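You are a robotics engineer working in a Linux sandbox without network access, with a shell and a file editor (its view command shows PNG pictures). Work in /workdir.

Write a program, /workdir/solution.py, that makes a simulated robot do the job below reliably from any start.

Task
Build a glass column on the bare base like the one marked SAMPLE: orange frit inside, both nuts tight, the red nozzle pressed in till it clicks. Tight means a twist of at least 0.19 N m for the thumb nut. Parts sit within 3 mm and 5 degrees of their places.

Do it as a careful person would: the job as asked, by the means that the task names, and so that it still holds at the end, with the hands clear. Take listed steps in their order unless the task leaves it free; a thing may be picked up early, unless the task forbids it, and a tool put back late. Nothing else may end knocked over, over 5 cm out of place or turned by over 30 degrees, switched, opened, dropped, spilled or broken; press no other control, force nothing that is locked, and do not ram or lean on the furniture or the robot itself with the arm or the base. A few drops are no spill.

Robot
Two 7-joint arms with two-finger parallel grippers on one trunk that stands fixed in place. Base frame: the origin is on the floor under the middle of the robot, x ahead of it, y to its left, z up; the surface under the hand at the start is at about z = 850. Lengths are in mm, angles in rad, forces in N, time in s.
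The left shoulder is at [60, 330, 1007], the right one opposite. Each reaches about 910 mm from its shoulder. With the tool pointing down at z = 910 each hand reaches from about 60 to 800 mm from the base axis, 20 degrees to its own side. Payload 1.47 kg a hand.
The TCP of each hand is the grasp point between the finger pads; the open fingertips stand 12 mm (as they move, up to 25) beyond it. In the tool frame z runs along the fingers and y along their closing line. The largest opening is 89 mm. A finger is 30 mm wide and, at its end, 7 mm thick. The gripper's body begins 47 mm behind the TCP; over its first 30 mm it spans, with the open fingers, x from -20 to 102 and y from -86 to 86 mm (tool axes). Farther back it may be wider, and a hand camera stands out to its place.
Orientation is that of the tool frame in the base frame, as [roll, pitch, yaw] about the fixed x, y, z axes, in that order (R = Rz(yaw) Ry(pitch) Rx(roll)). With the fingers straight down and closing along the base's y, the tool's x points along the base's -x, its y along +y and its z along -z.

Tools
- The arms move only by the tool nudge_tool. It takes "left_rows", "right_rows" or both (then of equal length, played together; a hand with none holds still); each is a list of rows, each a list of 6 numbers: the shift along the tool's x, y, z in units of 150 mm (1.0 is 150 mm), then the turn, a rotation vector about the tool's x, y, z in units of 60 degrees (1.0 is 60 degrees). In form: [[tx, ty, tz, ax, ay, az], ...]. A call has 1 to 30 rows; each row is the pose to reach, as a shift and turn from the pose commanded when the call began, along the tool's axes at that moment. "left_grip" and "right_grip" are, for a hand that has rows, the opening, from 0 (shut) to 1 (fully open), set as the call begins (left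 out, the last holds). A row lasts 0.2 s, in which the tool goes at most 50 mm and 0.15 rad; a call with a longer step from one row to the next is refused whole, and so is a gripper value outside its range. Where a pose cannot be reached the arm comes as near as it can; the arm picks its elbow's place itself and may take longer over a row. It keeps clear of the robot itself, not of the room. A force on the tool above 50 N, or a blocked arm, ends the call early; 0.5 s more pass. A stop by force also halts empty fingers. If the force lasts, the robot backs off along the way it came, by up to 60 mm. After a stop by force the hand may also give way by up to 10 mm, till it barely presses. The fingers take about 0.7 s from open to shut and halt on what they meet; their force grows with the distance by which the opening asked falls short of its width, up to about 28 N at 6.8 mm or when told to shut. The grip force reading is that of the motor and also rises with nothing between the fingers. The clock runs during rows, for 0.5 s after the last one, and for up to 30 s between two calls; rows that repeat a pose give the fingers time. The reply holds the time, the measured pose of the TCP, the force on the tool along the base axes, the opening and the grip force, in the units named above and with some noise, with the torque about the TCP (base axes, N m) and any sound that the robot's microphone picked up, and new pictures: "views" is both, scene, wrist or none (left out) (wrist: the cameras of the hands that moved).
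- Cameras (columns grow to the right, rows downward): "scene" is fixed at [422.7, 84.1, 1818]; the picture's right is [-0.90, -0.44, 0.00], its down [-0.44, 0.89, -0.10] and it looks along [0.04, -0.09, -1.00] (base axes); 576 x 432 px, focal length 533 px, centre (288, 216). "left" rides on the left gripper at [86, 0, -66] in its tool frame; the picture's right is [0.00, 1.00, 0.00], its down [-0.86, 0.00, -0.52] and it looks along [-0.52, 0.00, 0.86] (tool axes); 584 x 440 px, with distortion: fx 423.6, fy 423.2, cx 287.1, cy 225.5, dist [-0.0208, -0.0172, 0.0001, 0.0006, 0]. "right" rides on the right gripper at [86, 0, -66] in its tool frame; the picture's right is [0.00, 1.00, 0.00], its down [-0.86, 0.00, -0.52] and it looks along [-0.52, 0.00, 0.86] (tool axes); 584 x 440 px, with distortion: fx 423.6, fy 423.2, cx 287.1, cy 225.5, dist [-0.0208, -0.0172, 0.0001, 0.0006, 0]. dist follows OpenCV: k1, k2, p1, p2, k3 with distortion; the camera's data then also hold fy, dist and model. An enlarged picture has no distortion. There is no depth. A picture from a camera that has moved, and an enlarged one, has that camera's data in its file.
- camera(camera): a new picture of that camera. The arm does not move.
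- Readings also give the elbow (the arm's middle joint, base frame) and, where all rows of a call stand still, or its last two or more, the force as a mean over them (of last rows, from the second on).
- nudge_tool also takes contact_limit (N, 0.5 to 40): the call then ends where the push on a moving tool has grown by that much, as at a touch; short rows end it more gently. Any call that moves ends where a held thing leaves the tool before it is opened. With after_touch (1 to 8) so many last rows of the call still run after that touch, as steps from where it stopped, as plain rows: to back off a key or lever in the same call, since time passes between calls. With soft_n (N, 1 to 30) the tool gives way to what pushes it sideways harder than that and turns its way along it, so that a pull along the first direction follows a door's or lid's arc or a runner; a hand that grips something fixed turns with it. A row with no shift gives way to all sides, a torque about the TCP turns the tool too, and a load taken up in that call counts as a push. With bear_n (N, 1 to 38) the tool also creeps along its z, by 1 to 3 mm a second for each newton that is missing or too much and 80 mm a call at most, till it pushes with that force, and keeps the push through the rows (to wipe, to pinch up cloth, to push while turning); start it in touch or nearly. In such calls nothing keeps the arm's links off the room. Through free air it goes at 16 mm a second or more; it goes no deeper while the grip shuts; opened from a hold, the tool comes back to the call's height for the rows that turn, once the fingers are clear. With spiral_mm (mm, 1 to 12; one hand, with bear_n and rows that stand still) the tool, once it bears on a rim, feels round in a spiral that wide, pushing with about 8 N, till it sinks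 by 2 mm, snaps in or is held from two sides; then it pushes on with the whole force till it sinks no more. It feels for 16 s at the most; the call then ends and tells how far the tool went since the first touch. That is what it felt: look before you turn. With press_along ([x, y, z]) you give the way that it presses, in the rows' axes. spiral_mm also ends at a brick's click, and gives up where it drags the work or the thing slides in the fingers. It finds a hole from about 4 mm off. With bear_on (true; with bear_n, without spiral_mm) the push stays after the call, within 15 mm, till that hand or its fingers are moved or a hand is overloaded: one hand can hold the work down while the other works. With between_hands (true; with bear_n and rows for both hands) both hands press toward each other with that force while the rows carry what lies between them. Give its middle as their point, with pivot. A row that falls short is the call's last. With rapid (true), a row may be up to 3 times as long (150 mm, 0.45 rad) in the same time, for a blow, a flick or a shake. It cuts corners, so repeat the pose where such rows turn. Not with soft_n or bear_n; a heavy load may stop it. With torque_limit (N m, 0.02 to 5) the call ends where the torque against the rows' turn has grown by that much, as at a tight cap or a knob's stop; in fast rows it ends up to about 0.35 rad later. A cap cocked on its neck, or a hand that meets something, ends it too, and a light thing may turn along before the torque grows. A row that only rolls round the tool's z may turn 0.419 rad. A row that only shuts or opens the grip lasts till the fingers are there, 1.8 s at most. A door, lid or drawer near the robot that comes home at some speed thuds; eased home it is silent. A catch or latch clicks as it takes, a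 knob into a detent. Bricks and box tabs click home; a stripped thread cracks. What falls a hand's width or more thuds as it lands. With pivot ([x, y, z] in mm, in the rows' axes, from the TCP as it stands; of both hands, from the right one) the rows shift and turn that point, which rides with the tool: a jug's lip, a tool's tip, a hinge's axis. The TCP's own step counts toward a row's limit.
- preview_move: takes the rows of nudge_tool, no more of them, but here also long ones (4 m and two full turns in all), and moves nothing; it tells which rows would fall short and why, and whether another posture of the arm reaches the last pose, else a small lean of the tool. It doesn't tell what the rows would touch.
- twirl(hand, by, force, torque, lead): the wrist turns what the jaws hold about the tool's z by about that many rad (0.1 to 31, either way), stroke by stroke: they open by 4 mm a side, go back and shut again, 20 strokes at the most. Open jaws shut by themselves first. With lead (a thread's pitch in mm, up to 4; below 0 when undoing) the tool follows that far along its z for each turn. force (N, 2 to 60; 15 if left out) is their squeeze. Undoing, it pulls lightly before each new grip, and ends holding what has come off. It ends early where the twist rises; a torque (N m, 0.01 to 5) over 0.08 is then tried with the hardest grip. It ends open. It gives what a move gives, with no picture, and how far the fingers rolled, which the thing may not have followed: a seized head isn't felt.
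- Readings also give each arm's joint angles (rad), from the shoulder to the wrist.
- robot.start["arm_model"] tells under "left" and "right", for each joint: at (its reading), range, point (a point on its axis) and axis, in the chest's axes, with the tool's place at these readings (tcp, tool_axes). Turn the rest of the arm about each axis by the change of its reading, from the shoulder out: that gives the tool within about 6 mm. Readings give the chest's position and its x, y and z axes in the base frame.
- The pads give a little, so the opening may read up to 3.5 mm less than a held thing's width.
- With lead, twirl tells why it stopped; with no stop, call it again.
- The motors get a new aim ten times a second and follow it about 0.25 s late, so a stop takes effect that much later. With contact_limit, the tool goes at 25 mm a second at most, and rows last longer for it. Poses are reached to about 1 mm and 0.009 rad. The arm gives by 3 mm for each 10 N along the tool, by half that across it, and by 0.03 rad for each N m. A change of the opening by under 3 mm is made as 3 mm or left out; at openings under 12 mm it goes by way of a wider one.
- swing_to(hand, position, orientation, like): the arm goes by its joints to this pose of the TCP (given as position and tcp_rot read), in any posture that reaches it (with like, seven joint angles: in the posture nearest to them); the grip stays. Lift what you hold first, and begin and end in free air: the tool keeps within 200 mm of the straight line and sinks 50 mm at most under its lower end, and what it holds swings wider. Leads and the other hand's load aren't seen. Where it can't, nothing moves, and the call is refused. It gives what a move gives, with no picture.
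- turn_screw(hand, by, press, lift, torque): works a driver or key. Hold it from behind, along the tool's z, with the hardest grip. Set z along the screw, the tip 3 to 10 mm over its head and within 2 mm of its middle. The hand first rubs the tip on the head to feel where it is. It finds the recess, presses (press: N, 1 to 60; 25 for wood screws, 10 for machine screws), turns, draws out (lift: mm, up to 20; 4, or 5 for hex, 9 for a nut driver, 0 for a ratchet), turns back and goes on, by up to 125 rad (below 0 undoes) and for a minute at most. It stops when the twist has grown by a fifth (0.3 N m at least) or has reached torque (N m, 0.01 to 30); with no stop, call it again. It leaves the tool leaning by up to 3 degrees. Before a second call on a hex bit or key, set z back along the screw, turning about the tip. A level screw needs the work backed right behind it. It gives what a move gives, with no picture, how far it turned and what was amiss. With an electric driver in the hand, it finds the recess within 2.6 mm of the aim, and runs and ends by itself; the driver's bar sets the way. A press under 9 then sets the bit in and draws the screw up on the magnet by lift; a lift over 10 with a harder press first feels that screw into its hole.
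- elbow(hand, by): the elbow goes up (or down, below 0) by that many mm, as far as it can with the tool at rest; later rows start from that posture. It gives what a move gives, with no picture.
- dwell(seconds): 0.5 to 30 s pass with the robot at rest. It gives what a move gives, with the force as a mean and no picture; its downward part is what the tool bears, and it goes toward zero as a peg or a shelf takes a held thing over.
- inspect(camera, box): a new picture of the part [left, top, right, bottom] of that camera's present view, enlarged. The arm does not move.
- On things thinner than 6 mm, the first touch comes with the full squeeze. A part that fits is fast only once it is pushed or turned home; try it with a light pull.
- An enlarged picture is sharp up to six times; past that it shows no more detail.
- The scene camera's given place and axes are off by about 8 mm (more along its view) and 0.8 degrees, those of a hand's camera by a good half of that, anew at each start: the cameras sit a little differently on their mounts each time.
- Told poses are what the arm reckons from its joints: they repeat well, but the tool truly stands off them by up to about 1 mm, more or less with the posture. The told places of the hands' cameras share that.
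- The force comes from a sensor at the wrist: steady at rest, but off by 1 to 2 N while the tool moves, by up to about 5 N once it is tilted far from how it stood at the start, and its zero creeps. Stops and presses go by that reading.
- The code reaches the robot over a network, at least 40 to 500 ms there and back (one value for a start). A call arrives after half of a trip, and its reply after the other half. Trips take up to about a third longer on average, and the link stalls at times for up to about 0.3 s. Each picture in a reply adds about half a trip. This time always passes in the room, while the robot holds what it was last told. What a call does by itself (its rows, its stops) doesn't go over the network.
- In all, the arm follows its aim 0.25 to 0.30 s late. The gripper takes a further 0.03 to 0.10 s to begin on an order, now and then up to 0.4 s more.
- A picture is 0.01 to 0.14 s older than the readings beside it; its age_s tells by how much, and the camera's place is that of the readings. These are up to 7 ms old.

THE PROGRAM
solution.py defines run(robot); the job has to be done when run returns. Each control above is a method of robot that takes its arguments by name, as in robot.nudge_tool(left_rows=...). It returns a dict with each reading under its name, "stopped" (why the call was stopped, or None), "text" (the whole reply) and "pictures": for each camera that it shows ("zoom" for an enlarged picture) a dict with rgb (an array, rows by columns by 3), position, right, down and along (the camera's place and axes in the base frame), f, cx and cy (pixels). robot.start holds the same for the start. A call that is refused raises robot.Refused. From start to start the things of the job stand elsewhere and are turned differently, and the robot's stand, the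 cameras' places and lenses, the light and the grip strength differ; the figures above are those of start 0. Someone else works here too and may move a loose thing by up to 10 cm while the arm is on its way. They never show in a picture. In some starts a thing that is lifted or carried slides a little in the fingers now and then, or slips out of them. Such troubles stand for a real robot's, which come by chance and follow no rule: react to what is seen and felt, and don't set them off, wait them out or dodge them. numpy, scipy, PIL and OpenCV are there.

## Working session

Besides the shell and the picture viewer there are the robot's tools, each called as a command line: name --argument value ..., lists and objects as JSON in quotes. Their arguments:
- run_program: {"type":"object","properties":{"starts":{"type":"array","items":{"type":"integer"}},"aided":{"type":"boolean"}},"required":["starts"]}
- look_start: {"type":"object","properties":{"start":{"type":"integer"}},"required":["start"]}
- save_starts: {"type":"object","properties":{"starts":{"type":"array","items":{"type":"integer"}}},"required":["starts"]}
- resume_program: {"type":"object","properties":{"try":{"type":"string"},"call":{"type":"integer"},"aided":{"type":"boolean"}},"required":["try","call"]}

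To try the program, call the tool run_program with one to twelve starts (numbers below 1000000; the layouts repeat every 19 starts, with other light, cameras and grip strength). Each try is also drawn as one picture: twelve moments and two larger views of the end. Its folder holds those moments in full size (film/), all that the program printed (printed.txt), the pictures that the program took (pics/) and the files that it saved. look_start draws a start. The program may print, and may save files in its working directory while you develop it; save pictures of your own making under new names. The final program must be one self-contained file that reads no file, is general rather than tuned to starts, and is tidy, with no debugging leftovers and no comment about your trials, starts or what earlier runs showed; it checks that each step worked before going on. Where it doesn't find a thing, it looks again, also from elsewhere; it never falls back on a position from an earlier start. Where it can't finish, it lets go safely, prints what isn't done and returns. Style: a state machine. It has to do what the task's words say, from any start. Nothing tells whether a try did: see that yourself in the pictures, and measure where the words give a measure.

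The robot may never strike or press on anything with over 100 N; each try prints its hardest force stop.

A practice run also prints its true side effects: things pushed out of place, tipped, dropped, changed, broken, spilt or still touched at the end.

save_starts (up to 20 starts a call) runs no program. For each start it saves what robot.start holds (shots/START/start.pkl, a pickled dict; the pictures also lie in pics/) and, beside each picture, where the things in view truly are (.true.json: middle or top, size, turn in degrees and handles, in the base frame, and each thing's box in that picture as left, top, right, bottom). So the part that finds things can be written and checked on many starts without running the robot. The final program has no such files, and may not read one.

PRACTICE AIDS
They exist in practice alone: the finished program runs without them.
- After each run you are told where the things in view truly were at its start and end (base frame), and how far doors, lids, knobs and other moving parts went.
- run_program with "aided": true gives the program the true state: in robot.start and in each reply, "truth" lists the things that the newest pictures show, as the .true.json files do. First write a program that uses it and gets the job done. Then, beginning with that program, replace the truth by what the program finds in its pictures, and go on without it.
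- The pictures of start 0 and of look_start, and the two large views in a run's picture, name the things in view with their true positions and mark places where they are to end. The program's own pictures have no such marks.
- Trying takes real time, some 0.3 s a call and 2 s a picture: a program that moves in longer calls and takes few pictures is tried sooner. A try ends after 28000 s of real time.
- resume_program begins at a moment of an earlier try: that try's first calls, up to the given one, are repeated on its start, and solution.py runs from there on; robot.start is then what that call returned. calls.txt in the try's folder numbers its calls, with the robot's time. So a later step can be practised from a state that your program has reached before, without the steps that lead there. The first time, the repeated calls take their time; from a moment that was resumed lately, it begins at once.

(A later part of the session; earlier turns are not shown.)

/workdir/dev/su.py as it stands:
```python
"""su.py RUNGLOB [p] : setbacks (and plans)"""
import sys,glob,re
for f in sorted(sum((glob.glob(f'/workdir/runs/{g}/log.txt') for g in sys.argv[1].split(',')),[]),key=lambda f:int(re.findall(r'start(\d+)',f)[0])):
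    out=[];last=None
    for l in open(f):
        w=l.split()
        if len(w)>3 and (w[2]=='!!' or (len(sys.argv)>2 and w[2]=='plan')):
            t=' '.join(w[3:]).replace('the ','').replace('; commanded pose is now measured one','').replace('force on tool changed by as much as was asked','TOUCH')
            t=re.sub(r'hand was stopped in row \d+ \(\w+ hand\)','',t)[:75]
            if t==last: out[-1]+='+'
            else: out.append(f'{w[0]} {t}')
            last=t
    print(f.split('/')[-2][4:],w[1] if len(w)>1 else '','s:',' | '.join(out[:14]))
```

run_program --starts '[38,40,43,46,48,49,50,51,52,53,54,56]' --aided true

```text
start 38: the program ran to its end; ended at 1342 s after 689 calls; force stops 0; side effects: none; picture: runs/031_start38/film.png
truly, at the start (base frame, mm): column base middle [553.0, -140.0, 927.0], turned -179.0 degrees; outlet block middle [494.0, -267.0, 866.0], turned 6.0 degrees; seal ring middle [633.0, -16.0, 854.0], turned -37.0 degrees; column tube middle [513.0, 29.0, 892.0], turned -72.0 degrees; frit middle [439.0, 257.0, 858.0], turned -7.0 degrees; inlet block middle [519.0, -42.0, 862.0], turned 13.0 degrees; thumb nut middle [491.0, 287.0, 862.0], turned 25.0 degrees; thumb nut middle [660.0, 175.0, 874.0], turned 158.0 degrees; inlet nozzle middle [658.0, -84.0, 865.0], turned 164.0 degrees; column parts board middle [594.0, 188.0, 858.0], turned -109.0 degrees; sponge middle [750.0, -190.0, 866.0]
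truly, at the end (base frame, mm): column base middle [549.0, -135.0, 927.0], turned -176.0 degrees; outlet block middle [548.0, -135.0, 880.0], turned -176.0 degrees; seal ring middle [548.0, -135.0, 884.0], turned 88.0 degrees; column tube middle [548.0, -135.0, 930.0], turned -67.0 degrees; frit middle [548.0, -135.0, 904.0], turned -40.0 degrees; inlet block middle [549.0, -135.0, 977.0], turned 4.0 degrees; thumb nut middle [583.0, -133.0, 997.0], turned -119.0 degrees; thumb nut middle [515.0, -138.0, 997.0], turned -99.0 degrees; inlet nozzle middle [549.0, -135.0, 996.0], turned 70.0 degrees
truly, parts that move: dial turns from 0 (shut) to 355 (open) degrees: 0 at the start, 0 to 0 on the way, 0 at the end; lab cleaner bottle trigger turns from 0 (shut) to 20 (open) degrees: -0 at the start, -0 to -0 on the way, -0 at the end; heater dial turns from 0 (shut) to 140 (open) degrees: 0 at the start, 0 to 0 on the way, 0 at the end; vortex switch turns from 0 (shut) to 24 (open) degrees: -0 at the start, -0 to -0 on the way, -0 at the end
[689] The column is built.
real 1804 cpu 86

start 40: the program ran to its end; ended at 958 s after 476 calls; force stops 0; side effects: gc outlet on the floor; picture: runs/031_start40/film.png
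truly, at the start (base frame, mm): column base middle [561.0, -381.0, 927.0], turned 137.0 degrees; outlet block middle [695.0, -286.0, 866.0], turned -151.0 degrees; seal ring middle [594.0, 47.0, 870.0], turned -164.0 degrees; column tube middle [762.0, -169.0, 892.0], turned 120.0 degrees; frit middle [660.0, -184.0, 858.0], turned -39.0 degrees; inlet block middle [585.0, -189.0, 862.0], turned -23.0 degrees; thumb nut middle [804.0, 88.0, 862.0], turned 79.0 degrees; thumb nut middle [559.0, -75.0, 858.0], turned -35.0 degrees; inlet nozzle middle [530.0, 57.0, 865.0], turned 57.0 degrees; column parts board middle [667.0, 73.0, 858.0], turned -107.0 degrees
truly, at the end (base frame, mm): column base middle [561.0, -381.0, 927.0], turned 137.0 degrees; outlet block middle [282.0, -228.0, 17.0], turned -26.0 degrees; seal ring middle [615.0, -55.0, 863.0], turned 52.0 degrees; column tube middle [762.0, -169.0, 892.0], turned 120.0 degrees; frit middle [660.0, -184.0, 858.0], turned -39.0 degrees; inlet block middle [585.0, -189.0, 862.0], turned -23.0 degrees; thumb nut middle [804.0, 88.0, 862.0], turned 79.0 degrees; thumb nut middle [559.0, -75.0, 858.0], turned -35.0 degrees; inlet nozzle middle [530.0, 57.0, 865.0], turned 57.0 degrees
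truly, parts that move: dial turns from 0 (shut) to 355 (open) degrees: 0 at the start, 0 to 0 on the way, 0 at the end; lab cleaner bottle trigger turns from 0 (shut) to 20 (open) degrees: -0 at the start, -0 to -0 on the way, -0 at the end; balance switch turns from 0 (shut) to 24 (open) degrees: -0 at the start, -0 to -0 on the way, -0 at the end
[476] Not done: outlet block not fitted, seal ring not fitted, glass tube not fitted, frit not fitted, inlet block not fitted, thumb nut not fitted, thumb nut not fitted, nozzle not fitted, nuts not tight.
real 1213 cpu 221

start 43: the program ran to its end; ended at 1266 s after 562 calls; force stops 0; side effects: none; picture: runs/031_start43/film.png
truly, at the start (base frame, mm): column base middle [588.0, -197.0, 927.0], turned -170.0 degrees; outlet block middle [467.0, -386.0, 866.0], turned 165.0 degrees; seal ring middle [638.0, -43.0, 854.0], turned -95.0 degrees; column tube middle [408.0, 146.0, 892.0], turned -4.0 degrees; frit middle [466.0, -22.0, 858.0], turned -8.0 degrees; inlet block middle [670.0, 64.0, 862.0], turned 57.0 degrees; thumb nut middle [428.0, -259.0, 858.0], turned -168.0 degrees; thumb nut middle [555.0, 113.0, 874.0], turned -172.0 degrees; inlet nozzle middle [415.0, -170.0, 865.0], turned -68.0 degrees; column parts board middle [550.0, 65.0, 858.0], turned -90.0 degrees
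truly, at the end (base frame, mm): column base middle [584.0, -198.0, 927.0], turned -174.0 degrees; outlet block middle [585.0, -198.0, 880.0], turned -173.0 degrees; seal ring middle [585.0, -198.0, 884.0], turned -45.0 degrees; column tube middle [585.0, -197.0, 930.0], turned -42.0 degrees; frit middle [584.0, -197.0, 904.0], turned -132.0 degrees; inlet block middle [584.0, -197.0, 977.0], turned 6.0 degrees; thumb nut middle [550.0, -201.0, 997.0], turned -51.0 degrees; thumb nut middle [618.0, -194.0, 997.0], turned -91.0 degrees; inlet nozzle middle [585.0, -197.0, 996.0], turned -90.0 degrees
truly, parts that move: dial turns from 0 (shut) to 355 (open) degrees: 0 at the start, 0 to 0 on the way, 0 at the end; heater dial turns from 0 (shut) to 140 (open) degrees: 0 at the start, 0 to 0 on the way, 0 at the end; lab cleaner bottle trigger turns from 0 (shut) to 20 (open) degrees: -0 at the start, -0 to -0 on the way, -0 at the end; heater switch turns from 0 (shut) to 24 (open) degrees: -0 at the start, -0 to -0 on the way, -0 at the end
[562] The column is built.
real 1704 cpu 79

start 46: the program ran to its end; ended at 1364 s after 627 calls; force stops 0; side effects: none; picture: runs/031_start46/film.png
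truly, at the start (base frame, mm): column base middle [422.0, -222.0, 927.0], turned 97.0 degrees; outlet block middle [508.0, -265.0, 866.0], turned -88.0 degrees; seal ring middle [395.0, 129.0, 854.0], turned -13.0 degrees; column tube middle [547.0, -92.0, 892.0], turned 145.0 degrees; frit middle [536.0, 106.0, 858.0], turned 38.0 degrees; inlet block middle [503.0, 81.0, 870.0], turned -75.0 degrees; thumb nut middle [558.0, -221.0, 858.0], turned 65.0 degrees; thumb nut middle [314.0, -73.0, 858.0], turned -81.0 degrees; inlet nozzle middle [400.0, -135.0, 865.0], turned -28.0 degrees; column parts board middle [463.0, 38.0, 858.0], turned -75.0 degrees; tube cap middle [650.0, 200.0, 964.0], turned 175.0 degrees; tube cap middle [650.0, 242.0, 964.0], turned 175.0 degrees; tube cap middle [650.0, 284.0, 964.0], turned 175.0 degrees; sample tube middle [650.0, 200.0, 910.0], turned 175.0 degrees; sample tube middle [650.0, 242.0, 910.0], turned 175.0 degrees; tube rack middle [650.0, 200.0, 877.0], turned -90.0 degrees
truly, at the end (base frame, mm): column base middle [419.0, -222.0, 927.0], turned 92.0 degrees; outlet block middle [419.0, -222.0, 880.0], turned -88.0 degrees; seal ring middle [419.0, -222.0, 884.0], turned -92.0 degrees; column tube middle [419.0, -222.0, 930.0], turned 64.0 degrees; frit middle [419.0, -222.0, 904.0], turned -85.0 degrees; inlet block middle [419.0, -222.0, 977.0], turned -88.0 degrees; thumb nut middle [420.0, -256.0, 997.0], turned 87.0 degrees; thumb nut middle [417.0, -189.0, 997.0], turned 6.0 degrees; inlet nozzle middle [418.0, -222.0, 997.0], turned -45.0 degrees
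truly, parts that move: dial turns from 0 (shut) to 355 (open) degrees: 0 at the start, 0 to 0 on the way, 0 at the end; lab cleaner bottle trigger turns from 0 (shut) to 20 (open) degrees: -0 at the start, -0 to -0 on the way, -0 at the end; heater dial turns from 0 (shut) to 140 (open) degrees: 0 at the start, 0 to 0 on the way, 0 at the end; heater switch turns from 0 (shut) to 24 (open) degrees: -0 at the start, -0 to -0 on the way, -0 at the end
[627] The column is built.
real 1869 cpu 83

start 48: the program ran to its end; ended at 2072 s after 918 calls; force stops 0; side effects: gc fitting is still touched; picture: runs/031_start48/film.png
truly, at the start (base frame, mm): column base middle [506.0, -75.0, 927.0], turned 42.0 degrees; outlet block middle [448.0, -387.0, 866.0], turned 51.0 degrees; seal ring middle [467.0, 140.0, 870.0], turned 47.0 degrees; column tube middle [393.0, -28.0, 892.0], turned -95.0 degrees; frit middle [405.0, 54.0, 858.0], turned 103.0 degrees; inlet block middle [517.0, 218.0, 863.0], turned -175.0 degrees; thumb nut middle [381.0, -82.0, 858.0], turned 145.0 degrees; thumb nut middle [465.0, -223.0, 858.0], turned 80.0 degrees; inlet nozzle middle [608.0, 86.0, 865.0], turned 60.0 degrees; column parts board middle [500.0, 115.0, 858.0], turned -90.0 degrees; lab cleaner bottle trigger middle [693.0, -345.0, 1030.0], turned to -0.0 degrees (shut 0.0, open 20.0); tube cap middle [700.0, 300.0, 964.0], turned 175.0 degrees; sponge middle [700.0, -240.0, 866.0]; dial middle [730.0, -130.0, 898.0], turned to 0.0 degrees (shut 0.0, open 355.0); beaker middle [710.0, -20.0, 898.0], turned -90.0 degrees; kitchen timer middle [730.0, -130.0, 867.0], turned -90.0 degrees
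truly, at the end (base frame, mm): column base middle [513.0, -73.0, 927.0], turned 30.0 degrees; outlet block middle [513.0, -73.0, 880.0], turned -150.0 degrees; seal ring middle [513.0, -73.0, 884.0], turned 127.0 degrees; column tube middle [513.0, -73.0, 930.0], turned -124.0 degrees; frit middle [513.0, -73.0, 904.0], turned 42.0 degrees; inlet block middle [513.0, -73.0, 985.0], turned 30.0 degrees; thumb nut middle [483.0, -90.0, 997.0], turned 176.0 degrees; thumb nut middle [542.0, -56.0, 997.0], turned -146.0 degrees; inlet nozzle middle [220.0, 550.0, 1133.0], turned 148.0 degrees
truly, parts that move: lab cleaner bottle trigger turns from 0 (shut) to 20 (open) degrees: -0 at the start, -0 to -0 on the way, -0 at the end; dial turns from 0 (shut) to 355 (open) degrees: 0 at the start, 0 to 0 on the way, 0 at the end; heater dial turns from 0 (shut) to 140 (open) degrees: 0 at the start, 0 to 0 on the way, 0 at the end
[918] Not done: nozzle not fitted.
real 2540 cpu 130

start 49: the program ran to its end; ended at 1388 s after 644 calls; force stops 0; side effects: none; picture: runs/031_start49/film.png
truly, at the start (base frame, mm): column base middle [358.0, -142.0, 927.0], turned 80.0 degrees; outlet block middle [378.0, -326.0, 866.0], turned -128.0 degrees; seal ring middle [309.0, -36.0, 854.0], turned 100.0 degrees; column tube middle [514.0, -86.0, 892.0], turned -101.0 degrees; frit middle [320.0, 257.0, 858.0], turned 36.0 degrees; inlet block middle [548.0, 174.0, 866.0], turned -5.0 degrees; thumb nut middle [527.0, 38.0, 858.0], turned -121.0 degrees; thumb nut middle [395.0, -16.0, 858.0], turned -148.0 degrees; inlet nozzle middle [350.0, -8.0, 865.0], turned 47.0 degrees; column parts board middle [450.0, 165.0, 858.0], turned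 -90.0 degrees; lab cleaner bottle trigger middle [643.0, -295.0, 1030.0], turned to -0.0 degrees (shut 0.0, open 20.0); sponge middle [650.0, -190.0, 866.0]; lab cleaner bottle middle [670.0, -310.0, 962.0], turned -30.0 degrees; beaker middle [660.0, 30.0, 898.0], turned -90.0 degrees; dial middle [680.0, -80.0, 898.0], turned to 0.0 degrees (shut 0.0, open 355.0); beaker middle [680.0, 130.0, 886.0], turned -90.0 degrees
truly, at the end (base frame, mm): column base middle [360.0, -147.0, 927.0], turned 77.0 degrees; outlet block middle [361.0, -146.0, 880.0], turned -103.0 degrees; seal ring middle [361.0, -146.0, 884.0], turned 32.0 degrees; column tube middle [361.0, -146.0, 930.0], turned -99.0 degrees; frit middle [361.0, -146.0, 904.0], turned 6.0 degrees; inlet block middle [360.0, -147.0, 977.0], turned -103.0 degrees; thumb nut middle [352.0, -180.0, 996.0], turned 170.0 degrees; thumb nut middle [368.0, -113.0, 997.0], turned 134.0 degrees; inlet nozzle middle [360.0, -146.0, 997.0], turned 43.0 degrees
truly, parts that move: lab cleaner bottle trigger turns from 0 (shut) to 20 (open) degrees: -0 at the start, -0 to -0 on the way, -0 at the end; dial turns from 0 (shut) to 355 (open) degrees: 0 at the start, 0 to 0 on the way, 0 at the end; balance switch turns from 0 (shut) to 24 (open) degrees: -0 at the start, -0 to -0 on the way, -0 at the end; tare key slides from 0 (shut) to 3 (open) mm: -0 at the start, -0 to -0 on the way, -0 at the end
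[644] The column is built.
real 1886 cpu 80

start 50: the program ran to its end; ended at 1521 s after 679 calls; force stops 0; side effects: none; picture: runs/031_start50/film.png
truly, at the start (base frame, mm): column base middle [437.0, -175.0, 927.0], turned -72.0 degrees; outlet block middle [432.0, -310.0, 866.0], turned 21.0 degrees; seal ring middle [495.0, -30.0, 854.0], turned 93.0 degrees; column tube middle [351.0, -205.0, 892.0], turned -85.0 degrees; frit middle [594.0, -19.0, 858.0], turned 29.0 degrees; inlet block middle [379.0, 146.0, 862.0], turned -126.0 degrees; thumb nut middle [349.0, -18.0, 858.0], turned -179.0 degrees; thumb nut middle [385.0, 63.0, 858.0], turned -19.0 degrees; inlet nozzle middle [641.0, 79.0, 857.0], turned -103.0 degrees; column parts board middle [532.0, 120.0, 858.0], turned -103.0 degrees; lab cleaner bottle trigger middle [693.0, -345.0, 1030.0], turned to -0.0 degrees (shut 0.0, open 20.0)
truly, at the end (base frame, mm): column base middle [428.0, -172.0, 927.0], turned -76.0 degrees; outlet block middle [428.0, -172.0, 880.0], turned 104.0 degrees; seal ring middle [428.0, -172.0, 884.0], turned 169.0 degrees; column tube middle [428.0, -172.0, 930.0], turned -85.0 degrees; frit middle [428.0, -172.0, 904.0], turned -115.0 degrees; inlet block middle [428.0, -172.0, 977.0], turned -76.0 degrees; thumb nut middle [420.0, -139.0, 997.0], turned -86.0 degrees; thumb nut middle [437.0, -205.0, 997.0], turned 50.0 degrees; inlet nozzle middle [428.0, -172.0, 996.0], turned -24.0 degrees
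truly, parts that move: lab cleaner bottle trigger turns from 0 (shut) to 20 (open) degrees: -0 at the start, -0 to -0 on the way, -0 at the end; dial turns from 0 (shut) to 355 (open) degrees: 0 at the start, 0 to 0 on the way, 0 at the end; heater dial turns from 0 (shut) to 140 (open) degrees: 0 at the start, 0 to 0 on the way, 0 at the end; vortex speed dial turns from 0 (shut) to 120 (open) degrees: 0 at the start, 0 to 0 on the way, 0 at the end
[679] The column is built.
real 1976 cpu 96

start 51: the program ran to its end; ended at 1386 s after 618 calls; force stops 0; side effects: none; picture: runs/031_start51/film.png
truly, at the start (base frame, mm): column base middle [604.0, -224.0, 927.0], turned -60.0 degrees; outlet block middle [499.0, -72.0, 866.0], turned -53.0 degrees; seal ring middle [475.0, 79.0, 854.0], turned 35.0 degrees; column tube middle [586.0, -8.0, 892.0], turned -30.0 degrees; frit middle [620.0, 211.0, 857.0], turned -16.0 degrees; inlet block middle [645.0, -79.0, 862.0], turned 86.0 degrees; thumb nut middle [502.0, 132.0, 858.0], turned -5.0 degrees; thumb nut middle [438.0, -181.0, 858.0], turned 136.0 degrees; inlet nozzle middle [712.0, -51.0, 865.0], turned 87.0 degrees; column parts board middle [600.0, 115.0, 858.0], turned -90.0 degrees
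truly, at the end (base frame, mm): column base middle [603.0, -226.0, 927.0], turned -62.0 degrees; outlet block middle [603.0, -226.0, 880.0], turned -62.0 degrees; seal ring middle [603.0, -226.0, 884.0], turned 41.0 degrees; column tube middle [603.0, -226.0, 930.0], turned -75.0 degrees; frit middle [603.0, -226.0, 904.0], turned -125.0 degrees; inlet block middle [603.0, -226.0, 977.0], turned -62.0 degrees; thumb nut middle [619.0, -256.0, 997.0], turned 121.0 degrees; thumb nut middle [587.0, -196.0, 997.0], turned -123.0 degrees; inlet nozzle middle [603.0, -226.0, 996.0], turned 164.0 degrees
truly, parts that move: pipette plunger slides from 0 (shut) to 14 (open) mm: -0 at the start, -0 to -0 on the way, -0 at the end; dial turns from 0 (shut) to 355 (open) degrees: 0 at the start, 0 to 0 on the way, 0 at the end; heater dial turns from 0 (shut) to 140 (open) degrees: 0 at the start, 0 to 0 on the way, 0 at the end; lab cleaner bottle trigger turns from 0 (shut) to 20 (open) degrees: -0 at the start, -0 to -0 on the way, -0 at the end; heater switch turns from 0 (shut) to 24 (open) degrees: -0 at the start, -0 to -0 on the way, -0 at the end
[618] The column is built.
real 1829 cpu 108

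start 52: the program ran to its end; ended at 1340 s after 657 calls; force stops 0; side effects: none; picture: runs/031_start52/film.png
truly, at the start (base frame, mm): column base middle [516.0, -198.0, 927.0], turned -21.0 degrees; outlet block middle [640.0, -309.0, 866.0], turned -59.0 degrees; seal ring middle [605.0, 46.0, 870.0], turned 164.0 degrees; column tube middle [456.0, 130.0, 892.0], turned 1.0 degrees; frit middle [598.0, -30.0, 874.0], turned -166.0 degrees; inlet block middle [680.0, -129.0, 862.0], turned 75.0 degrees; thumb nut middle [718.0, 78.0, 858.0], turned 21.0 degrees; thumb nut middle [442.0, 7.0, 858.0], turned 110.0 degrees; inlet nozzle middle [664.0, -217.0, 865.0], turned 71.0 degrees; column parts board middle [630.0, 46.0, 858.0], turned -77.0 degrees; lab cleaner bottle trigger middle [793.0, -395.0, 1030.0], turned to -0.0 degrees (shut 0.0, open 20.0)
truly, at the end (base frame, mm): column base middle [517.0, -198.0, 927.0], turned -22.0 degrees; outlet block middle [518.0, -199.0, 880.0], turned 158.0 degrees; seal ring middle [518.0, -199.0, 884.0], turned 34.0 degrees; column tube middle [518.0, -199.0, 930.0], turned -22.0 degrees; frit middle [517.0, -199.0, 904.0], turned 171.0 degrees; inlet block middle [517.0, -199.0, 977.0], turned -22.0 degrees; thumb nut middle [549.0, -211.0, 997.0], turned 142.0 degrees; thumb nut middle [486.0, -186.0, 997.0], turned -138.0 degrees; inlet nozzle middle [517.0, -199.0, 996.0], turned 62.0 degrees
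truly, parts that move: lab cleaner bottle trigger turns from 0 (shut) to 20 (open) degrees: -0 at the start, -0 to -0 on the way, -0 at the end; dial turns from 0 (shut) to 355 (open) degrees: 0 at the start, 0 to 0 on the way, 0 at the end; heater dial turns from 0 (shut) to 140 (open) degrees: 0 at the start, 0 to 0 on the way, 0 at the end; balance switch turns from 0 (shut) to 24 (open) degrees: -0 at the start, -0 to -0 on the way, -0 at the end; tare key slides from 0 (shut) to 3 (open) mm: -0 at the start, -0 to -0 on the way, -0 at the end; base cupboard door turns from 0 (shut) to 105 (open) degrees: 0 at the start, 0 to 0 on the way, 0 at the end
[657] The column is built.
real 1791 cpu 92

start 53: the program ran to its end; ended at 1430 s after 711 calls; force stops 0; side effects: none; picture: runs/031_start53/film.png
truly, at the start (base frame, mm): column base middle [610.0, -126.0, 927.0], turned -92.0 degrees; outlet block middle [468.0, -289.0, 866.0], turned 113.0 degrees; seal ring middle [607.0, 198.0, 870.0], turned -21.0 degrees; column tube middle [529.0, -2.0, 892.0], turned 139.0 degrees; frit middle [588.0, 46.0, 858.0], turned 87.0 degrees; inlet block middle [494.0, 320.0, 862.0], turned -100.0 degrees; thumb nut middle [712.0, -45.0, 858.0], turned -69.0 degrees; thumb nut middle [527.0, -67.0, 858.0], turned -105.0 degrees; inlet nozzle middle [502.0, -143.0, 865.0], turned 74.0 degrees; column parts board middle [544.0, 172.0, 858.0], turned -91.0 degrees
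truly, at the end (base frame, mm): column base middle [611.0, -126.0, 927.0], turned -92.0 degrees; outlet block middle [611.0, -126.0, 880.0], turned 88.0 degrees; seal ring middle [611.0, -126.0, 884.0], turned -36.0 degrees; column tube middle [611.0, -126.0, 930.0], turned 141.0 degrees; frit middle [611.0, -126.0, 904.0], turned 141.0 degrees; inlet block middle [611.0, -126.0, 977.0], turned -92.0 degrees; thumb nut middle [612.0, -92.0, 997.0], turned 95.0 degrees; thumb nut middle [609.0, -160.0, 997.0], turned -92.0 degrees; inlet nozzle middle [611.0, -126.0, 996.0], turned 36.0 degrees
truly, parts that move: dial turns from 0 (shut) to 355 (open) degrees: 0 at the start, 0 to 0 on the way, 0 at the end; lab cleaner bottle trigger turns from 0 (shut) to 20 (open) degrees: -0 at the start, -0 to -0 on the way, -0 at the end; balance switch turns from 0 (shut) to 24 (open) degrees: -0 at the start, -0 to -0 on the way, -0 at the end; heater dial turns from 0 (shut) to 140 (open) degrees: 0 at the start, 0 to 0 on the way, 0 at the end
[711] The column is built.
real 1847 cpu 115

start 54: the program ran to its end; ended at 1203 s after 574 calls; force stops 0; side effects: none; picture: runs/031_start54/film.png
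truly, at the start (base frame, mm): column base middle [440.0, -151.0, 927.0], turned -89.0 degrees; outlet block middle [520.0, -287.0, 866.0], turned 53.0 degrees; seal ring middle [497.0, 186.0, 863.0], turned -105.0 degrees; column tube middle [432.0, 146.0, 892.0], turned -112.0 degrees; frit middle [509.0, 119.0, 874.0], turned 60.0 degrees; inlet block middle [599.0, -169.0, 862.0], turned 32.0 degrees; thumb nut middle [442.0, 52.0, 858.0], turned -112.0 degrees; thumb nut middle [598.0, -78.0, 858.0], turned 127.0 degrees; inlet nozzle middle [489.0, -33.0, 865.0], turned 8.0 degrees; column parts board middle [578.0, 126.0, 858.0], turned -95.0 degrees
truly, at the end (base frame, mm): column base middle [438.0, -151.0, 927.0], turned -88.0 degrees; outlet block middle [437.0, -151.0, 880.0], turned 92.0 degrees; seal ring middle [438.0, -151.0, 884.0], turned 12.0 degrees; column tube middle [438.0, -150.0, 930.0], turned -126.0 degrees; frit middle [438.0, -151.0, 904.0], turned 28.0 degrees; inlet block middle [438.0, -151.0, 977.0], turned 92.0 degrees; thumb nut middle [436.0, -117.0, 997.0], turned 10.0 degrees; thumb nut middle [439.0, -185.0, 997.0], turned -126.0 degrees; inlet nozzle middle [438.0, -151.0, 997.0], turned -65.0 degrees
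truly, parts that move: dial turns from 0 (shut) to 355 (open) degrees: 0 at the start, 0 to 0 on the way, 0 at the end; lab cleaner bottle trigger turns from 0 (shut) to 20 (open) degrees: -0 at the start, -0 to -0 on the way, -0 at the end; heater switch turns from 0 (shut) to 24 (open) degrees: -0 at the start, -0 to -0 on the way, -0 at the end; balance switch turns from 0 (shut) to 24 (open) degrees: -0 at the start, -0 to -0 on the way, -0 at the end; heater dial turns from 0 (shut) to 140 (open) degrees: 0 at the start, 0 to 0 on the way, 0 at the end; vortex speed dial turns from 0 (shut) to 120 (open) degrees: 0 at the start, 0 to 0 on the way, 0 at the end
[574] The column is built.
real 1607 cpu 80

start 56: the program ran to its end; ended at 1282 s after 550 calls; force stops 0; side effects: none; picture: runs/031_start56/film.png
truly, at the start (base frame, mm): column base middle [393.0, -440.0, 927.0], turned 169.0 degrees; outlet block middle [496.0, -285.0, 866.0], turned 162.0 degrees; seal ring middle [452.0, -212.0, 854.0], turned -93.0 degrees; column tube middle [348.0, -177.0, 892.0], turned 5.0 degrees; frit middle [600.0, -77.0, 858.0], turned 177.0 degrees; inlet block middle [595.0, -167.0, 862.0], turned 110.0 degrees; thumb nut middle [383.0, 31.0, 861.0], turned 52.0 degrees; thumb nut middle [336.0, -225.0, 858.0], turned -93.0 degrees; inlet nozzle middle [524.0, -185.0, 865.0], turned -82.0 degrees; column parts board middle [474.0, 24.0, 858.0], turned -95.0 degrees; lab cleaner bottle trigger middle [693.0, -445.0, 1030.0], turned to -0.0 degrees (shut 0.0, open 20.0); tube cap middle [700.0, 200.0, 964.0], turned 175.0 degrees; beaker middle [730.0, -20.0, 886.0], turned -90.0 degrees; tube cap middle [700.0, 242.0, 964.0],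 turned 175.0 degrees; beaker middle [710.0, -120.0, 898.0], turned -90.0 degrees; sample tube middle [700.0, 200.0, 910.0], turned 175.0 degrees
truly, at the end (base frame, mm): column base middle [385.0, -434.0, 927.0], turned 163.0 degrees; outlet block middle [386.0, -434.0, 880.0], turned 163.0 degrees; seal ring middle [386.0, -434.0, 884.0], turned -30.0 degrees; column tube middle [386.0, -434.0, 930.0], turned -51.0 degrees; frit middle [385.0, -433.0, 904.0], turned 49.0 degrees; inlet block middle [385.0, -434.0, 977.0], turned 163.0 degrees; thumb nut middle [418.0, -444.0, 997.0], turned -37.0 degrees; thumb nut middle [353.0, -424.0, 997.0], turned 8.0 degrees; inlet nozzle middle [385.0, -433.0, 996.0], turned -117.0 degrees
truly, parts that move: lab cleaner bottle trigger turns from 0 (shut) to 20 (open) degrees: -0 at the start, -0 to -0 on the way, -0 at the end; dial turns from 0 (shut) to 355 (open) degrees: 0 at the start, 0 to 0 on the way, 0 at the end; balance switch turns from 0 (shut) to 24 (open) degrees: -0 at the start, -0 to -0 on the way, -0 at the end; tare key slides from 0 (shut) to 3 (open) mm: -0 at the start, -0 to -0 on the way, -0 at the end
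[550] The column is built.
real 1679 cpu 78
```

```bash
cd /workdir; python3 dev/su.py '031*'; echo; python3 dev/su.py '031_start40,031_start48' p; cat dev/lg.py
```

```text
start38 1342 s: 93 CHECK: seal ring does not sit in its place | 620 INSERT: right : TOUCH; commanded pose now lies on row's line, as far along  | 629 PRESS: right : held thing left tool | 635 CHECK: nozzle does not sit in its place | 647 PICK: right : TOUCH; commanded pose now lies on row's line, as far along as | 689 The column is built.
start40 958 s: 118 INSERT: outlet block does not go onto its seat | 134 INSERT: outlet block has shifted too far in fingers | 138 SET_DOWN: right : held thing left tool | 139 RECOVER: outlet block is not in fingers | 186 SEARCH: outlet block is nowhere to be seen+++++++ | 476 Not done: outlet block not fitted, seal ring not fitted, glass tube not fit
start43 1266 s: 562 The column is built.
start46 1364 s: 566 PRESS: right : held thing left tool | 572 CHECK: nozzle does not sit in its place | 627 The column is built.
start48 2072 s: 254 INSERT: left : held thing left tool | 255 RECOVER: inlet block is not in fingers | 352 INSERT: right : held thing left tool | 354 RECOVER: thumb nut is not in fingers | 464 PICK: thumb nut is not where it was | 736 INSERT: left : TOUCH; commanded pose now lies on row's line, as far along a+++++++++ | 910 INSERT: nozzle does not go onto its seat | 911 RECOVER: left hand fell short of a pose | 918 Not done: nozzle not fitted.
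start49 1388 s: 567 INSERT: left : TOUCH; commanded pose now lies on row's line, as far along a | 576 PRESS: left : held thing left tool | 582 CHECK: nozzle does not sit in its place | 644 The column is built.
start50 1521 s: 216 PICK: inlet block is not where it was | 641 INSERT: left : TOUCH; commanded pose now lies on row's line, as far along a | 679 The column is built.
start51 1386 s: 65 PICK: seal ring is not where it was | 618 The column is built.
start52 1340 s: 306 INSERT: right : held thing left tool | 307 RECOVER: thumb nut is not in fingers | 657 The column is built.
start53 1430 s: 106 INSERT: right : held thing left tool | 108 RECOVER: outlet block is not in fingers | 289 INSERT: right : held thing left tool | 290 RECOVER: inlet block is not in fingers | 711 The column is built.
start54 1203 s: 83 INSERT: robot refused a call: it found no way there; nothing moved | 565 INSERT: right : TOUCH; commanded pose now lies on row's line, as far along  | 574 The column is built.
start56 1282 s: 550 The column is built.

start40 958 s: 47 right seal ring direct pitch 0 [-0. 0. 22.3] | 59 right seal ring direct pitch -1 [ 0.2 0. 22. ] | 83 right outlet block direct pitch 0 [ 0. -0. 16.6] | 94 right outlet block direct pitch 1 [-0.2 0. 16.8] | 118 INSERT: outlet block does not go onto its seat | 120 right outlet block direct pitch 1 [-0.5 0. 20.8] | 134 INSERT: outlet block has shifted too far in fingers | 135 right outlet block relay [505. -30. 866.] 1 pitch -21 [ 0. 0. 29.8] | 138 SET_DOWN: right : held thing left tool | 139 RECOVER: outlet block is not in fingers | 186 SEARCH: outlet block is nowhere to be seen+++++++ | 476 Not done: outlet block not fitted, seal ring not fitted, glass tube not fit
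start48 2072 s: 52 right seal ring direct pitch 0 [-0. 0. 22.3] | 65 right seal ring direct pitch 1 [-0.1 0.1 21. ] | 101 right outlet block direct pitch 0 [ 0. -0. 16.6] | 115 right outlet block direct pitch 1 [ 0.4 -0. 16.8] | 149 right glass tube direct pitch 0 [-0. 0. 39.9] | 161 right glass tube direct pitch 0 [-0.3 -0.1 40.6] | 187 left frit direct pitch 20 [-12.5 0. 26.9] | 206 left frit direct pitch 20 [-13.1 0. 28.3] | 234 left inlet block direct pitch 0 [-0. 0. 27.6] | 250 left inlet block direct pitch 2 [-1.4 0.1 29.5] | 254 INSERT: left : held thing left tool | 255 RECOVER: inlet block is not in fingers | 298 right inlet block direct pitch 0 [-0. 0. 23.6] | 311 right inlet block direct pitch -0 [-0.2 0.1 23.5]
"""lg.py RUN from to [all]"""
import sys,glob
for l in open(glob.glob(f'/workdir/runs/{sys.argv[1]}/log.txt')[0]):
    w=l.split()
    if w and w[0].isdigit() and int(sys.argv[2])<=int(w[0])<=int(sys.argv[3]) and (len(sys.argv)>4 or w[2]!='.'):
        print(' '.join(w).replace('nudge ','').replace("'contact_limit'",'cl').replace('the force on the tool changed by as much as was asked','TOUCH').replace("'",'')[:260])
```

```bash
cd /workdir; python3 dev/lg.py 031_start40 94 140 a | cut -c1-200
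```

```text
94 192 . r 1 {views: wrist} p [701.9, -292.2, 917.4] F [-0.4, -0.1, -0.5] Mz 0.0 w 32.0 21.9
94 192 hand outlet block [-0.2 0. 16.8] moved [0. 0. 0.1] pitch -0.9 s 0.59 err [ 0.9 -0.7 0. ] ttilt 0
94 192 PLAN 0
94 192 plan right outlet block direct pitch 1 [-0.2 0. 16.8]
94 192 INSERT 0
95 195 . r 12 p [701.3, -291.3, 1057.9] F [-0.3, -0.6, -1.3] Mz 0.0 w 32.0 22.1
96 198 . r 9 p [656.3, -337.2, 1064.7] F [-0.2, -0.1, -0.7] Mz 0.01 w 32.0 21.4
97 199 . swing r 0 p [656.3, -337.2, 1064.8] F [0.0, -0.1, -0.8] Mz 0.0 w 32.0 22.0
98 201 . r 9 p [591.8, -347.5, 1060.1] F [-0.2, -0.6, -1.1] Mz 0.0 w 32.0 21.7
99 202 . swing r 0 p [592.8, -348.3, 1059.0] F [-0.2, -0.1, -0.8] Mz 0.0 w 32.0 22.1
100 203 . r 1 {views: wrist} p [592.6, -348.1, 1058.8] F [-0.2, -0.2, -0.7] Mz 0.0 w 32.0 22.2
101 205 . r 5 p [560.2, -379.1, 1072.2] F [-0.4, -0.1, -0.9] Mz 0.01 w 32.0 21.4
102 206 . swing r 0 p [562.5, -379.6, 1071.9] F [-0.6, -0.3, -1.0] Mz 0.0 w 32.0 21.7
103 208 . r 5 p [530.2, -412.9, 1059.7] F [-0.4, 0.0, -0.7] Mz 0.0 w 32.0 22.2
104 209 . swing r 0 p [531.7, -415.0, 1058.8] F [-0.4, -0.3, -0.5] Mz -0.01 w 32.0 21.9
105 210 . r 1 {views: wrist} p [531.7, -414.6, 1059.0] F [-0.4, -0.4, -0.6] Mz 0.0 w 32.0 22.1
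105 210 hand outlet block [-0.5 0. 20.8] moved [-0.3 -0. 4. ] pitch -0.2 s 0.68 err [ 1.4 -0.5 -0.8] ttilt 0
105 210 base 2 base [ 563.1 -382.2 856.6] tilt 0.0 s 0.50 yaw 136.8 err [ 2.1 -1.2 -0.4] ttilt 0
106 212 . r 1 p [531.7, -414.4, 1063.7] F [-0.5, 0.0, -0.8] Mz 0.0 w 32.0 21.9
107 213 . r 5 p [547.2, -396.8, 1062.1] F [-0.6, -0.2, -0.7] Mz 0.01 w 32.0 22.0
108 215 . swing r 0 p [547.9, -397.3, 1062.8] F [-0.3, 0.0, -0.7] Mz 0.0 w 32.0 21.3
109 216 . r 5 p [562.1, -382.4, 1064.5] F [-0.6, -0.2, -0.7] Mz 0.01 w 32.0 22.1
110 218 . swing r 0 p [563.1, -382.6, 1064.9] F [-0.3, -0.3, -0.8] Mz 0.01 w 32.0 21.8
111 219 . r 2 {cl: 5} p [562.1, -382.1, 1051.6] F [-0.2, -0.2, -0.9] Mz 0.01 w 32.0 22.6
112 220 . r 1 {views: wrist} p [562.3, -382.0, 1051.9] F [-0.1, -0.2, -0.7] Mz 0.01 w 32.0 22.3
112 220 hand outlet block [-0.5 0. 20.8] moved [0. 0. 0.] pitch -0.0 s 0.71 err [ 0.8 -0.3 -1. ] ttilt 1
112 220 base 3 base [ 563. -382.1 856.4] tilt 0.0 s 0.52 yaw 136.8 err [ 2. -1.1 -0.6] ttilt 0
113 222 . r 1 {cl: 5} p [561.6, -381.2, 1045.0] F [-0.4, -0.1, -0.8] Mz 0.02 w 32.0 21.5
114 223 . r 1 {cl: 5} p [561.6, -381.6, 1044.7] F [-0.5, -0.1, -0.7] Mz 0.0 w 32.0 22.0
115 225 . r 6 {cl: 3.0} p [560.9, -381.3, 1036.2] F [-1.4, 0.5, -0.3] Mz 0.01 w 32.0 22.0 row 6 (right hand): TOUCH
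116 227 . r 30 {cl: 4} p [560.9, -381.7, 1021.7] F [-0.7, 0.5, 0.0] Mz 0.0 w 32.0 21.7 row 7 (right hand): TOUCH
117 228 . r 30 {cl: 6} p [561.0, -381.7, 1021.6] F [-3.0, 1.6, 1.0] Mz 0.01 w 32.0 21.6 row 3 (right hand): TOUCH
118 238 . r 4 {bear_n: 6, spiral_mm: 2} p [559.1, -380.0, 964.4] F [0.2, 0.2, 0.7] Mz -0.01 w 32.0 22.1 row 4 (right hand): it sank and bears again, or is held from two sides { since the first touch: 
118 238 !! INSERT: the outlet block does not go onto its seat
118 238 RECOVER 0
119 240 . r 9 p [558.8, -380.1, 1063.8] F [-0.3, -0.2, -1.0] Mz 0.01 w 32.0 22.1
120 241 . r 1 {views: wrist} p [558.9, -380.1, 1063.9] F [-0.4, -0.1, -0.8] Mz 0.01 w 32.0 21.9
120 241 hand outlet block [-0.5 0. 20.8] moved [-0. 0. -0.] pitch -0.2 s 0.69 err [ 1.1 -0.2 -0.6] ttilt 4
120 241 PLAN 0
120 241 plan right outlet block direct pitch 1 [-0.5 0. 20.8]
120 241 INSERT 0
121 244 . r 9 p [536.5, -385.7, 1125.0] F [-0.9, -0.1, -0.8] Mz 0.03 w 32.0 22.4
122 246 . swing r 0 p [537.1, -385.8, 1124.5] F [-1.0, 0.0, -0.9] Mz 0.03 w 32.0 22.3
123 248 . r 9 p [523.4, -405.7, 1132.7] F [-0.6, 0.0, -0.5] Mz 0.02 w 32.0 22.1
124 250 . swing r 0 p [524.4, -405.8, 1133.2] F [-0.5, -0.1, -0.7] Mz 0.02 w 32.0 22.1
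125 252 . r 9 p [530.7, -414.1, 1066.5] F [0.1, -0.1, -0.7] Mz 0.01 w 32.0 21.9
126 253 . swing r 0 p [532.1, -415.0, 1063.7] F [0.1, -0.4, -0.7] Mz 0.01 w 32.0 22.0
127 254 . r 1 {views: wrist} p [532.0, -414.9, 1063.9] F [0.1, 0.0, -0.9] Mz 0.02 w 32.0 21.9
128 256 . r 7 p [531.0, -391.1, 1158.8] F [-0.4, -0.3, -0.9] Mz 0.03 w 32.0 22.1
129 259 . swing r 0 p [531.5, -390.6, 1159.0] F [-0.5, -0.6, -0.1] Mz 0.04 w 27.7 8.6 {heard: thud, thud}
130 260 . r 5 p [561.7, -355.8, 1126.4] F [-1.0, -0.3, -0.4] Mz 0.04 w 27.7 8.8
131 262 . swing r 0 p [561.5, -355.6, 1126.6] F [-1.0, -0.2, -0.4] Mz 0.05 w 27.7 8.6
132 264 . r 6 p [594.0, -350.2, 1078.0] F [-0.3, -0.2, -0.1] Mz 0.02 w 27.7 9.0
133 266 . swing r 0 p [593.9, -349.3, 1084.2] F [-0.1, -0.2, -0.3] Mz 0.01 w 27.7 8.9
134 267 . r 1 {views: wrist} p [593.8, -349.1, 1084.1] F [-0.1, -0.1, -0.2] Mz 0.01 w 27.7 9.0
134 267 hand outlet block [ 0.1 0. 29.8] moved [ 0.6 -0. 9. ] pitch 23.1 s 0.27 err [ 312.7 -121.1 1037.9] ttilt 158
134 267 base 2 base [ 561.6 -381. 856.5] tilt 0.0 s 0.53 yaw 137.2 err [ 0.6 -0. -0.5] ttilt 0
134 267 !! INSERT: the outlet block has shifted too far in the fingers
134 267 RECOVER 0
135 268 . r 1 {views: wrist} p [593.9, -349.1, 1084.1] F [-0.2, 0.0, -0.2] Mz 0.01 w 27.7 8.6
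135 268 hand outlet block [ 0. 0. 29.8] moved [-0.1 -0. -0. ] pitch -0.4 s 0.26 err [ 312.8 -121.2 1037.9] ttilt 158
135 268 PLAN 0
135 268 plan right outlet block relay [505. -30. 866.] 1 pitch -21 [ 0. 0. 29.8]
135 268 SET_DOWN 0
136 272 . r 13 p [586.9, -183.4, 1089.2] F [0.0, -0.1, -0.6] Mz 0.01 w 27.7 8.5
137 273 . swing r 0 p [588.0, -183.8, 1087.9] F [0.0, 0.1, -0.6] Mz 0.01 w 27.7 8.7
138 276 . r 13 p [521.5, -37.6, 1089.5] F [0.1, -0.1, -0.3] Mz 0.02 w 25.1 0.0 row 13 (right hand): the held thing left the tool {heard: thud}
138 276 !! SET_DOWN: the right hand was stopped in row 13 (right hand): the held thing left the tool; the commanded pose is now the measured one
138 276 RECOVER 0
139 277 . r 1 {views: wrist} p [521.6, -37.4, 1089.8] F [0.3, 0.1, -0.5] Mz 0.01 w 25.1 0.1
139 277 hand outlet block [ 0.2 0. 30.1] moved [0.2 0. 0.3] pitch 0.1 s 0.08 err [ 231.4 191.3 1044.3] ttilt 158
139 277 !! RECOVER: the outlet block is not in the fingers
139 277 RECOVER 0
139 277 PLAN 0
139 277 SEARCH 0
140 279 . swing r 0 p [472.8, -398.2, 1173.8] F [-0.1, -0.1, 0.3] Mz 0.01 w 25.1 0.1
```

```bash
cd /workdir; python3 dev/lg.py 031_start38 606 650 a | cut -c1-200
```

```text
606 1236 . r 2 p [550.6, -140.5, 1019.2] F [-0.2, -1.4, 10.5] Mz -0.02 w 13.5 16.3
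607 1237 . r 2 p [550.3, -140.6, 1019.1] F [0.3, -1.4, 11.4] Mz -0.04 w 13.5 15.4
608 1238 . r 2 p [550.4, -140.7, 1019.0] F [-0.4, -1.0, 12.8] Mz -0.03 w 13.5 16.1
609 1239 . r 2 p [550.4, -140.7, 1019.0] F [-0.4, -0.8, 12.8] Mz -0.03 w 13.5 15.8
610 1240 . r 2 p [550.6, -140.7, 1018.9] F [-1.0, -0.9, 14.3] Mz -0.03 w 13.5 15.8
611 1241 . r 2 p [550.4, -140.7, 1018.5] F [-0.6, -1.4, 15.3] Mz -0.04 w 13.5 16.3
612 1242 . r 2 p [550.1, -140.8, 1018.4] F [0.7, -0.8, 16.4] Mz -0.04 w 13.5 16.0
613 1242 . r 2 p [550.4, -140.6, 1017.9] F [-0.3, -1.8, 17.6] Mz -0.04 w 13.5 16.0
614 1244 . r 2 p [550.3, -140.7, 1017.5] F [0.7, -0.9, 17.4] Mz -0.03 w 13.5 15.8
615 1244 . r 2 p [550.1, -140.7, 1016.6] F [0.6, -0.7, 17.7] Mz -0.04 w 13.5 15.8
616 1245 . r 2 p [550.1, -140.7, 1016.2] F [0.7, -0.8, 17.8] Mz -0.03 w 13.5 15.8
617 1246 . r 2 p [549.6, -140.4, 1013.7] F [0.3, -0.5, 17.0] Mz -0.09 w 13.5 15.8
618 1247 . r 2 p [549.9, -140.6, 1014.0] F [4.9, 0.9, 9.0] Mz -0.05 w 13.5 15.7
619 1249 . r 1 {right_grip: 0.31} p [551.0, -141.4, 1014.5] F [3.6, -1.0, 0.1] Mz -0.05 w 27.3 0.0
620 1250 . r 4 {cl: 5} p [548.4, -141.3, 1015.4] F [1.4, 0.5, -0.8] Mz -0.05 w 27.6 0.0 row 3 (right hand): TOUCH
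620 1250 !! INSERT: the right hand was stopped in row 3 (right hand): TOUCH; the commanded pose now lies on the rows line, as far along as the tool got
620 1250 RECOVER 7
621 1251 . r 3 p [548.2, -142.2, 1050.5] F [0.7, -0.4, -0.7] Mz -0.04 w 27.6 0.0
621 1251 PLAN 7
621 1251 CHECK 7
622 1252 . swing r 0 p [566.5, -128.6, 1092.3] F [0.7, -0.5, -0.7] Mz -0.05 w 27.6 0.1
623 1254 . r 1 {right_grip: 1.0} p [566.4, -128.6, 1092.2] F [0.6, -0.3, -0.4] Mz -0.04 w 88.4 0.0
624 1255 . r 1 {views: wrist} p [566.4, -128.6, 1092.2] F [0.7, -0.3, -0.3] Mz -0.04 w 88.4 0.0
625 1256 . swing r 0 p [555.4, -122.5, 1091.9] F [0.5, -0.5, -0.1] Mz -0.03 w 88.4 0.0
626 1257 . r 1 {views: wrist} p [555.6, -122.6, 1091.9] F [0.6, -0.3, -0.4] Mz -0.03 w 88.4 0.0
626 1257 base 2 base [ 550.2 -136. 856.6] tilt 0.0 s 0.37 yaw -175.2 err [ 1.2 -1. -0.4] ttilt 0
626 1257 check nozzle [ 549. -136. 1001.7] tilt 0.0 s 0.41 off [ 1.2 -0.1 5.6] err [ 2. -0. 0.7] ttilt 8
626 1257 PRESS 7
627 1258 . swing r 0 p [550.5, -136.0, 1038.6] F [1.2, -0.2, -0.4] Mz -0.03 w 88.4 0.0
628 1260 . r 4 {right_grip: 0.0} p [550.8, -135.7, 1040.4] F [0.5, -0.4, 2.4] Mz -0.03 w 0.0 21.0
629 1261 . r 1 {cl: 5} p [548.1, -137.0, 1043.5] F [0.7, -0.6, -0.3] Mz -0.04 w 0.0 21.2 row 1 (right hand): the held thing left the tool
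629 1261 !! PRESS: the right hand was stopped in row 1 (right hand): the held thing left the tool; the commanded pose is now the measured one
629 1261 RECOVER 7
630 1262 . r 1 p [548.3, -136.9, 1049.4] F [0.5, -0.5, -0.3] Mz -0.04 w 0.0 20.8
630 1262 PLAN 7
630 1262 CHECK 7
631 1263 . swing r 0 p [554.6, -119.7, 1091.6] F [0.3, -0.4, -0.3] Mz -0.03 w 0.0 20.4
632 1264 . r 1 {right_grip: 1.0} p [554.6, -119.6, 1092.0] F [0.5, -0.5, -0.3] Mz -0.05 w 88.9 0.1
633 1265 . r 1 {views: wrist} p [554.6, -119.6, 1092.0] F [0.5, -0.3, -0.4] Mz -0.04 w 88.9 0.0
634 1267 . swing r 0 p [543.0, -120.6, 1092.3] F [0.5, -0.3, -0.4] Mz -0.05 w 88.9 0.0
635 1268 . r 1 {views: wrist} p [543.7, -120.5, 1091.8] F [0.6, -0.7, -0.1] Mz -0.04 w 88.9 0.0
635 1268 base 2 base [ 550.2 -136.2 856.4] tilt 0.0 s 0.42 yaw -175.4 err [ 1.2 -1.2 -0.6] ttilt 0
635 1268 check nozzle [ 550.7 -136.4 1001.5] tilt 0.0 s 0.47 off [-0.5 0.3 5.6] err [ 0.7 -0.4 0.5] ttilt 6
635 1268 !! CHECK: the nozzle does not sit in its place
635 1268 RECOVER 7
635 1268 PLAN 7
635 1268 plan right nozzle direct pitch 0 [-0. 0. 22.]
635 1268 PICK 7
636 1271 . swing r 0 p [551.0, -136.7, 1042.9] F [0.7, -0.5, -0.3] Mz -0.03 w 88.9 0.0
637 1273 . r 4 {right_grip: 0.31} p [550.8, -136.5, 1042.9] F [0.8, -0.4, -0.4] Mz -0.04 w 27.6 0.1
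638 1273 . r 1 {views: wrist} p [550.8, -136.5, 1042.9] F [0.7, -0.6, -0.3] Mz -0.04 w 27.6 0.0
638 1273 part nozzle [ 553.9 -137.2 1003.7] tilt 0.0 s 0.43 raw 0.43 err [ 3.9 -1.2 2.7] ttilt 6
639 1274 . r 1 p [550.8, -136.4, 1049.4] F [0.7, -0.4, -0.4] Mz -0.04 w 27.6 0.1
640 1275 . swing r 0 p [554.3, -137.5, 1060.1] F [0.5, -0.4, -0.6] Mz -0.06 w 27.6 0.0
641 1276 . r 1 {cl: 5} p [551.8, -137.2, 1060.5] F [0.4, -0.6, -0.3] Mz -0.05 w 27.6 0.1
642 1276 . r 1 {views: wrist} p [551.9, -137.3, 1060.6] F [0.8, -0.4, -0.4] Mz -0.05 w 27.6 0.1
642 1276 part nozzle [ 552.9 -136.7 1003.7] tilt 0.0 s 0.39 raw 0.39 err [ 2.9 -0.7 2.7] ttilt 6
643 1278 . r 2 {cl: 5} p [550.9, -136.5, 1048.7] F [0.7, -0.6, -0.2] Mz -0.04 w 27.6 0.1
644 1278 . r 1 {cl: 5} p [551.0, -136.6, 1047.6] F [0.3, -0.6, -0.6] Mz -0.04 w 27.6 0.1
645 1282 . r 15 {cl: 3.0} p [551.9, -136.0, 1025.6] F [0.6, -0.4, -0.1] Mz -0.04 w 27.6 0.1
646 1284 . r 4 {right_grip: 0.08} p [552.2, -135.5, 1025.6] F [-0.7, 1.4, 2.1] Mz -0.03 w 14.0 16.1
647 1284 . r 4 {cl: 5} p [552.2, -135.5, 1027.0] F [0.6, 0.9, 1.7] Mz -0.05 w 14.0 15.9 row 2 (right hand): TOUCH
647 1284 !! PICK: the right hand was stopped in row 2 (right hand): TOUCH; the commanded pose now lies on the rows line, as far along as the tool got
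647 1284 RECOVER 7
648 1286 . r 3 p [551.4, -136.8, 1061.3] F [0.4, -0.5, -0.4] Mz -0.04 w 14.0 16.3
649 1287 . r 1 {views: wrist} p [551.4, -136.8, 1061.3] F [0.6, -0.2, -0.5] Mz -0.04 w 14.0 15.8
649 1287 hand nozzle [-1.3 -0.2 23.6] moved [-0.2 -0.2 1.2] pitch -5.0 s 0.66 err [ 3.1 -0.8 2.1] ttilt 3
649 1287 PLAN 7
649 1287 plan right nozzle direct pitch 5 [-1.3 -0.2 23.6]
649 1287 INSERT 7
650 1289 . r 9 p [586.0, -110.1, 1063.3] F [0.3, -0.7, -0.3] Mz -0.05 w 14.0 16.4
```

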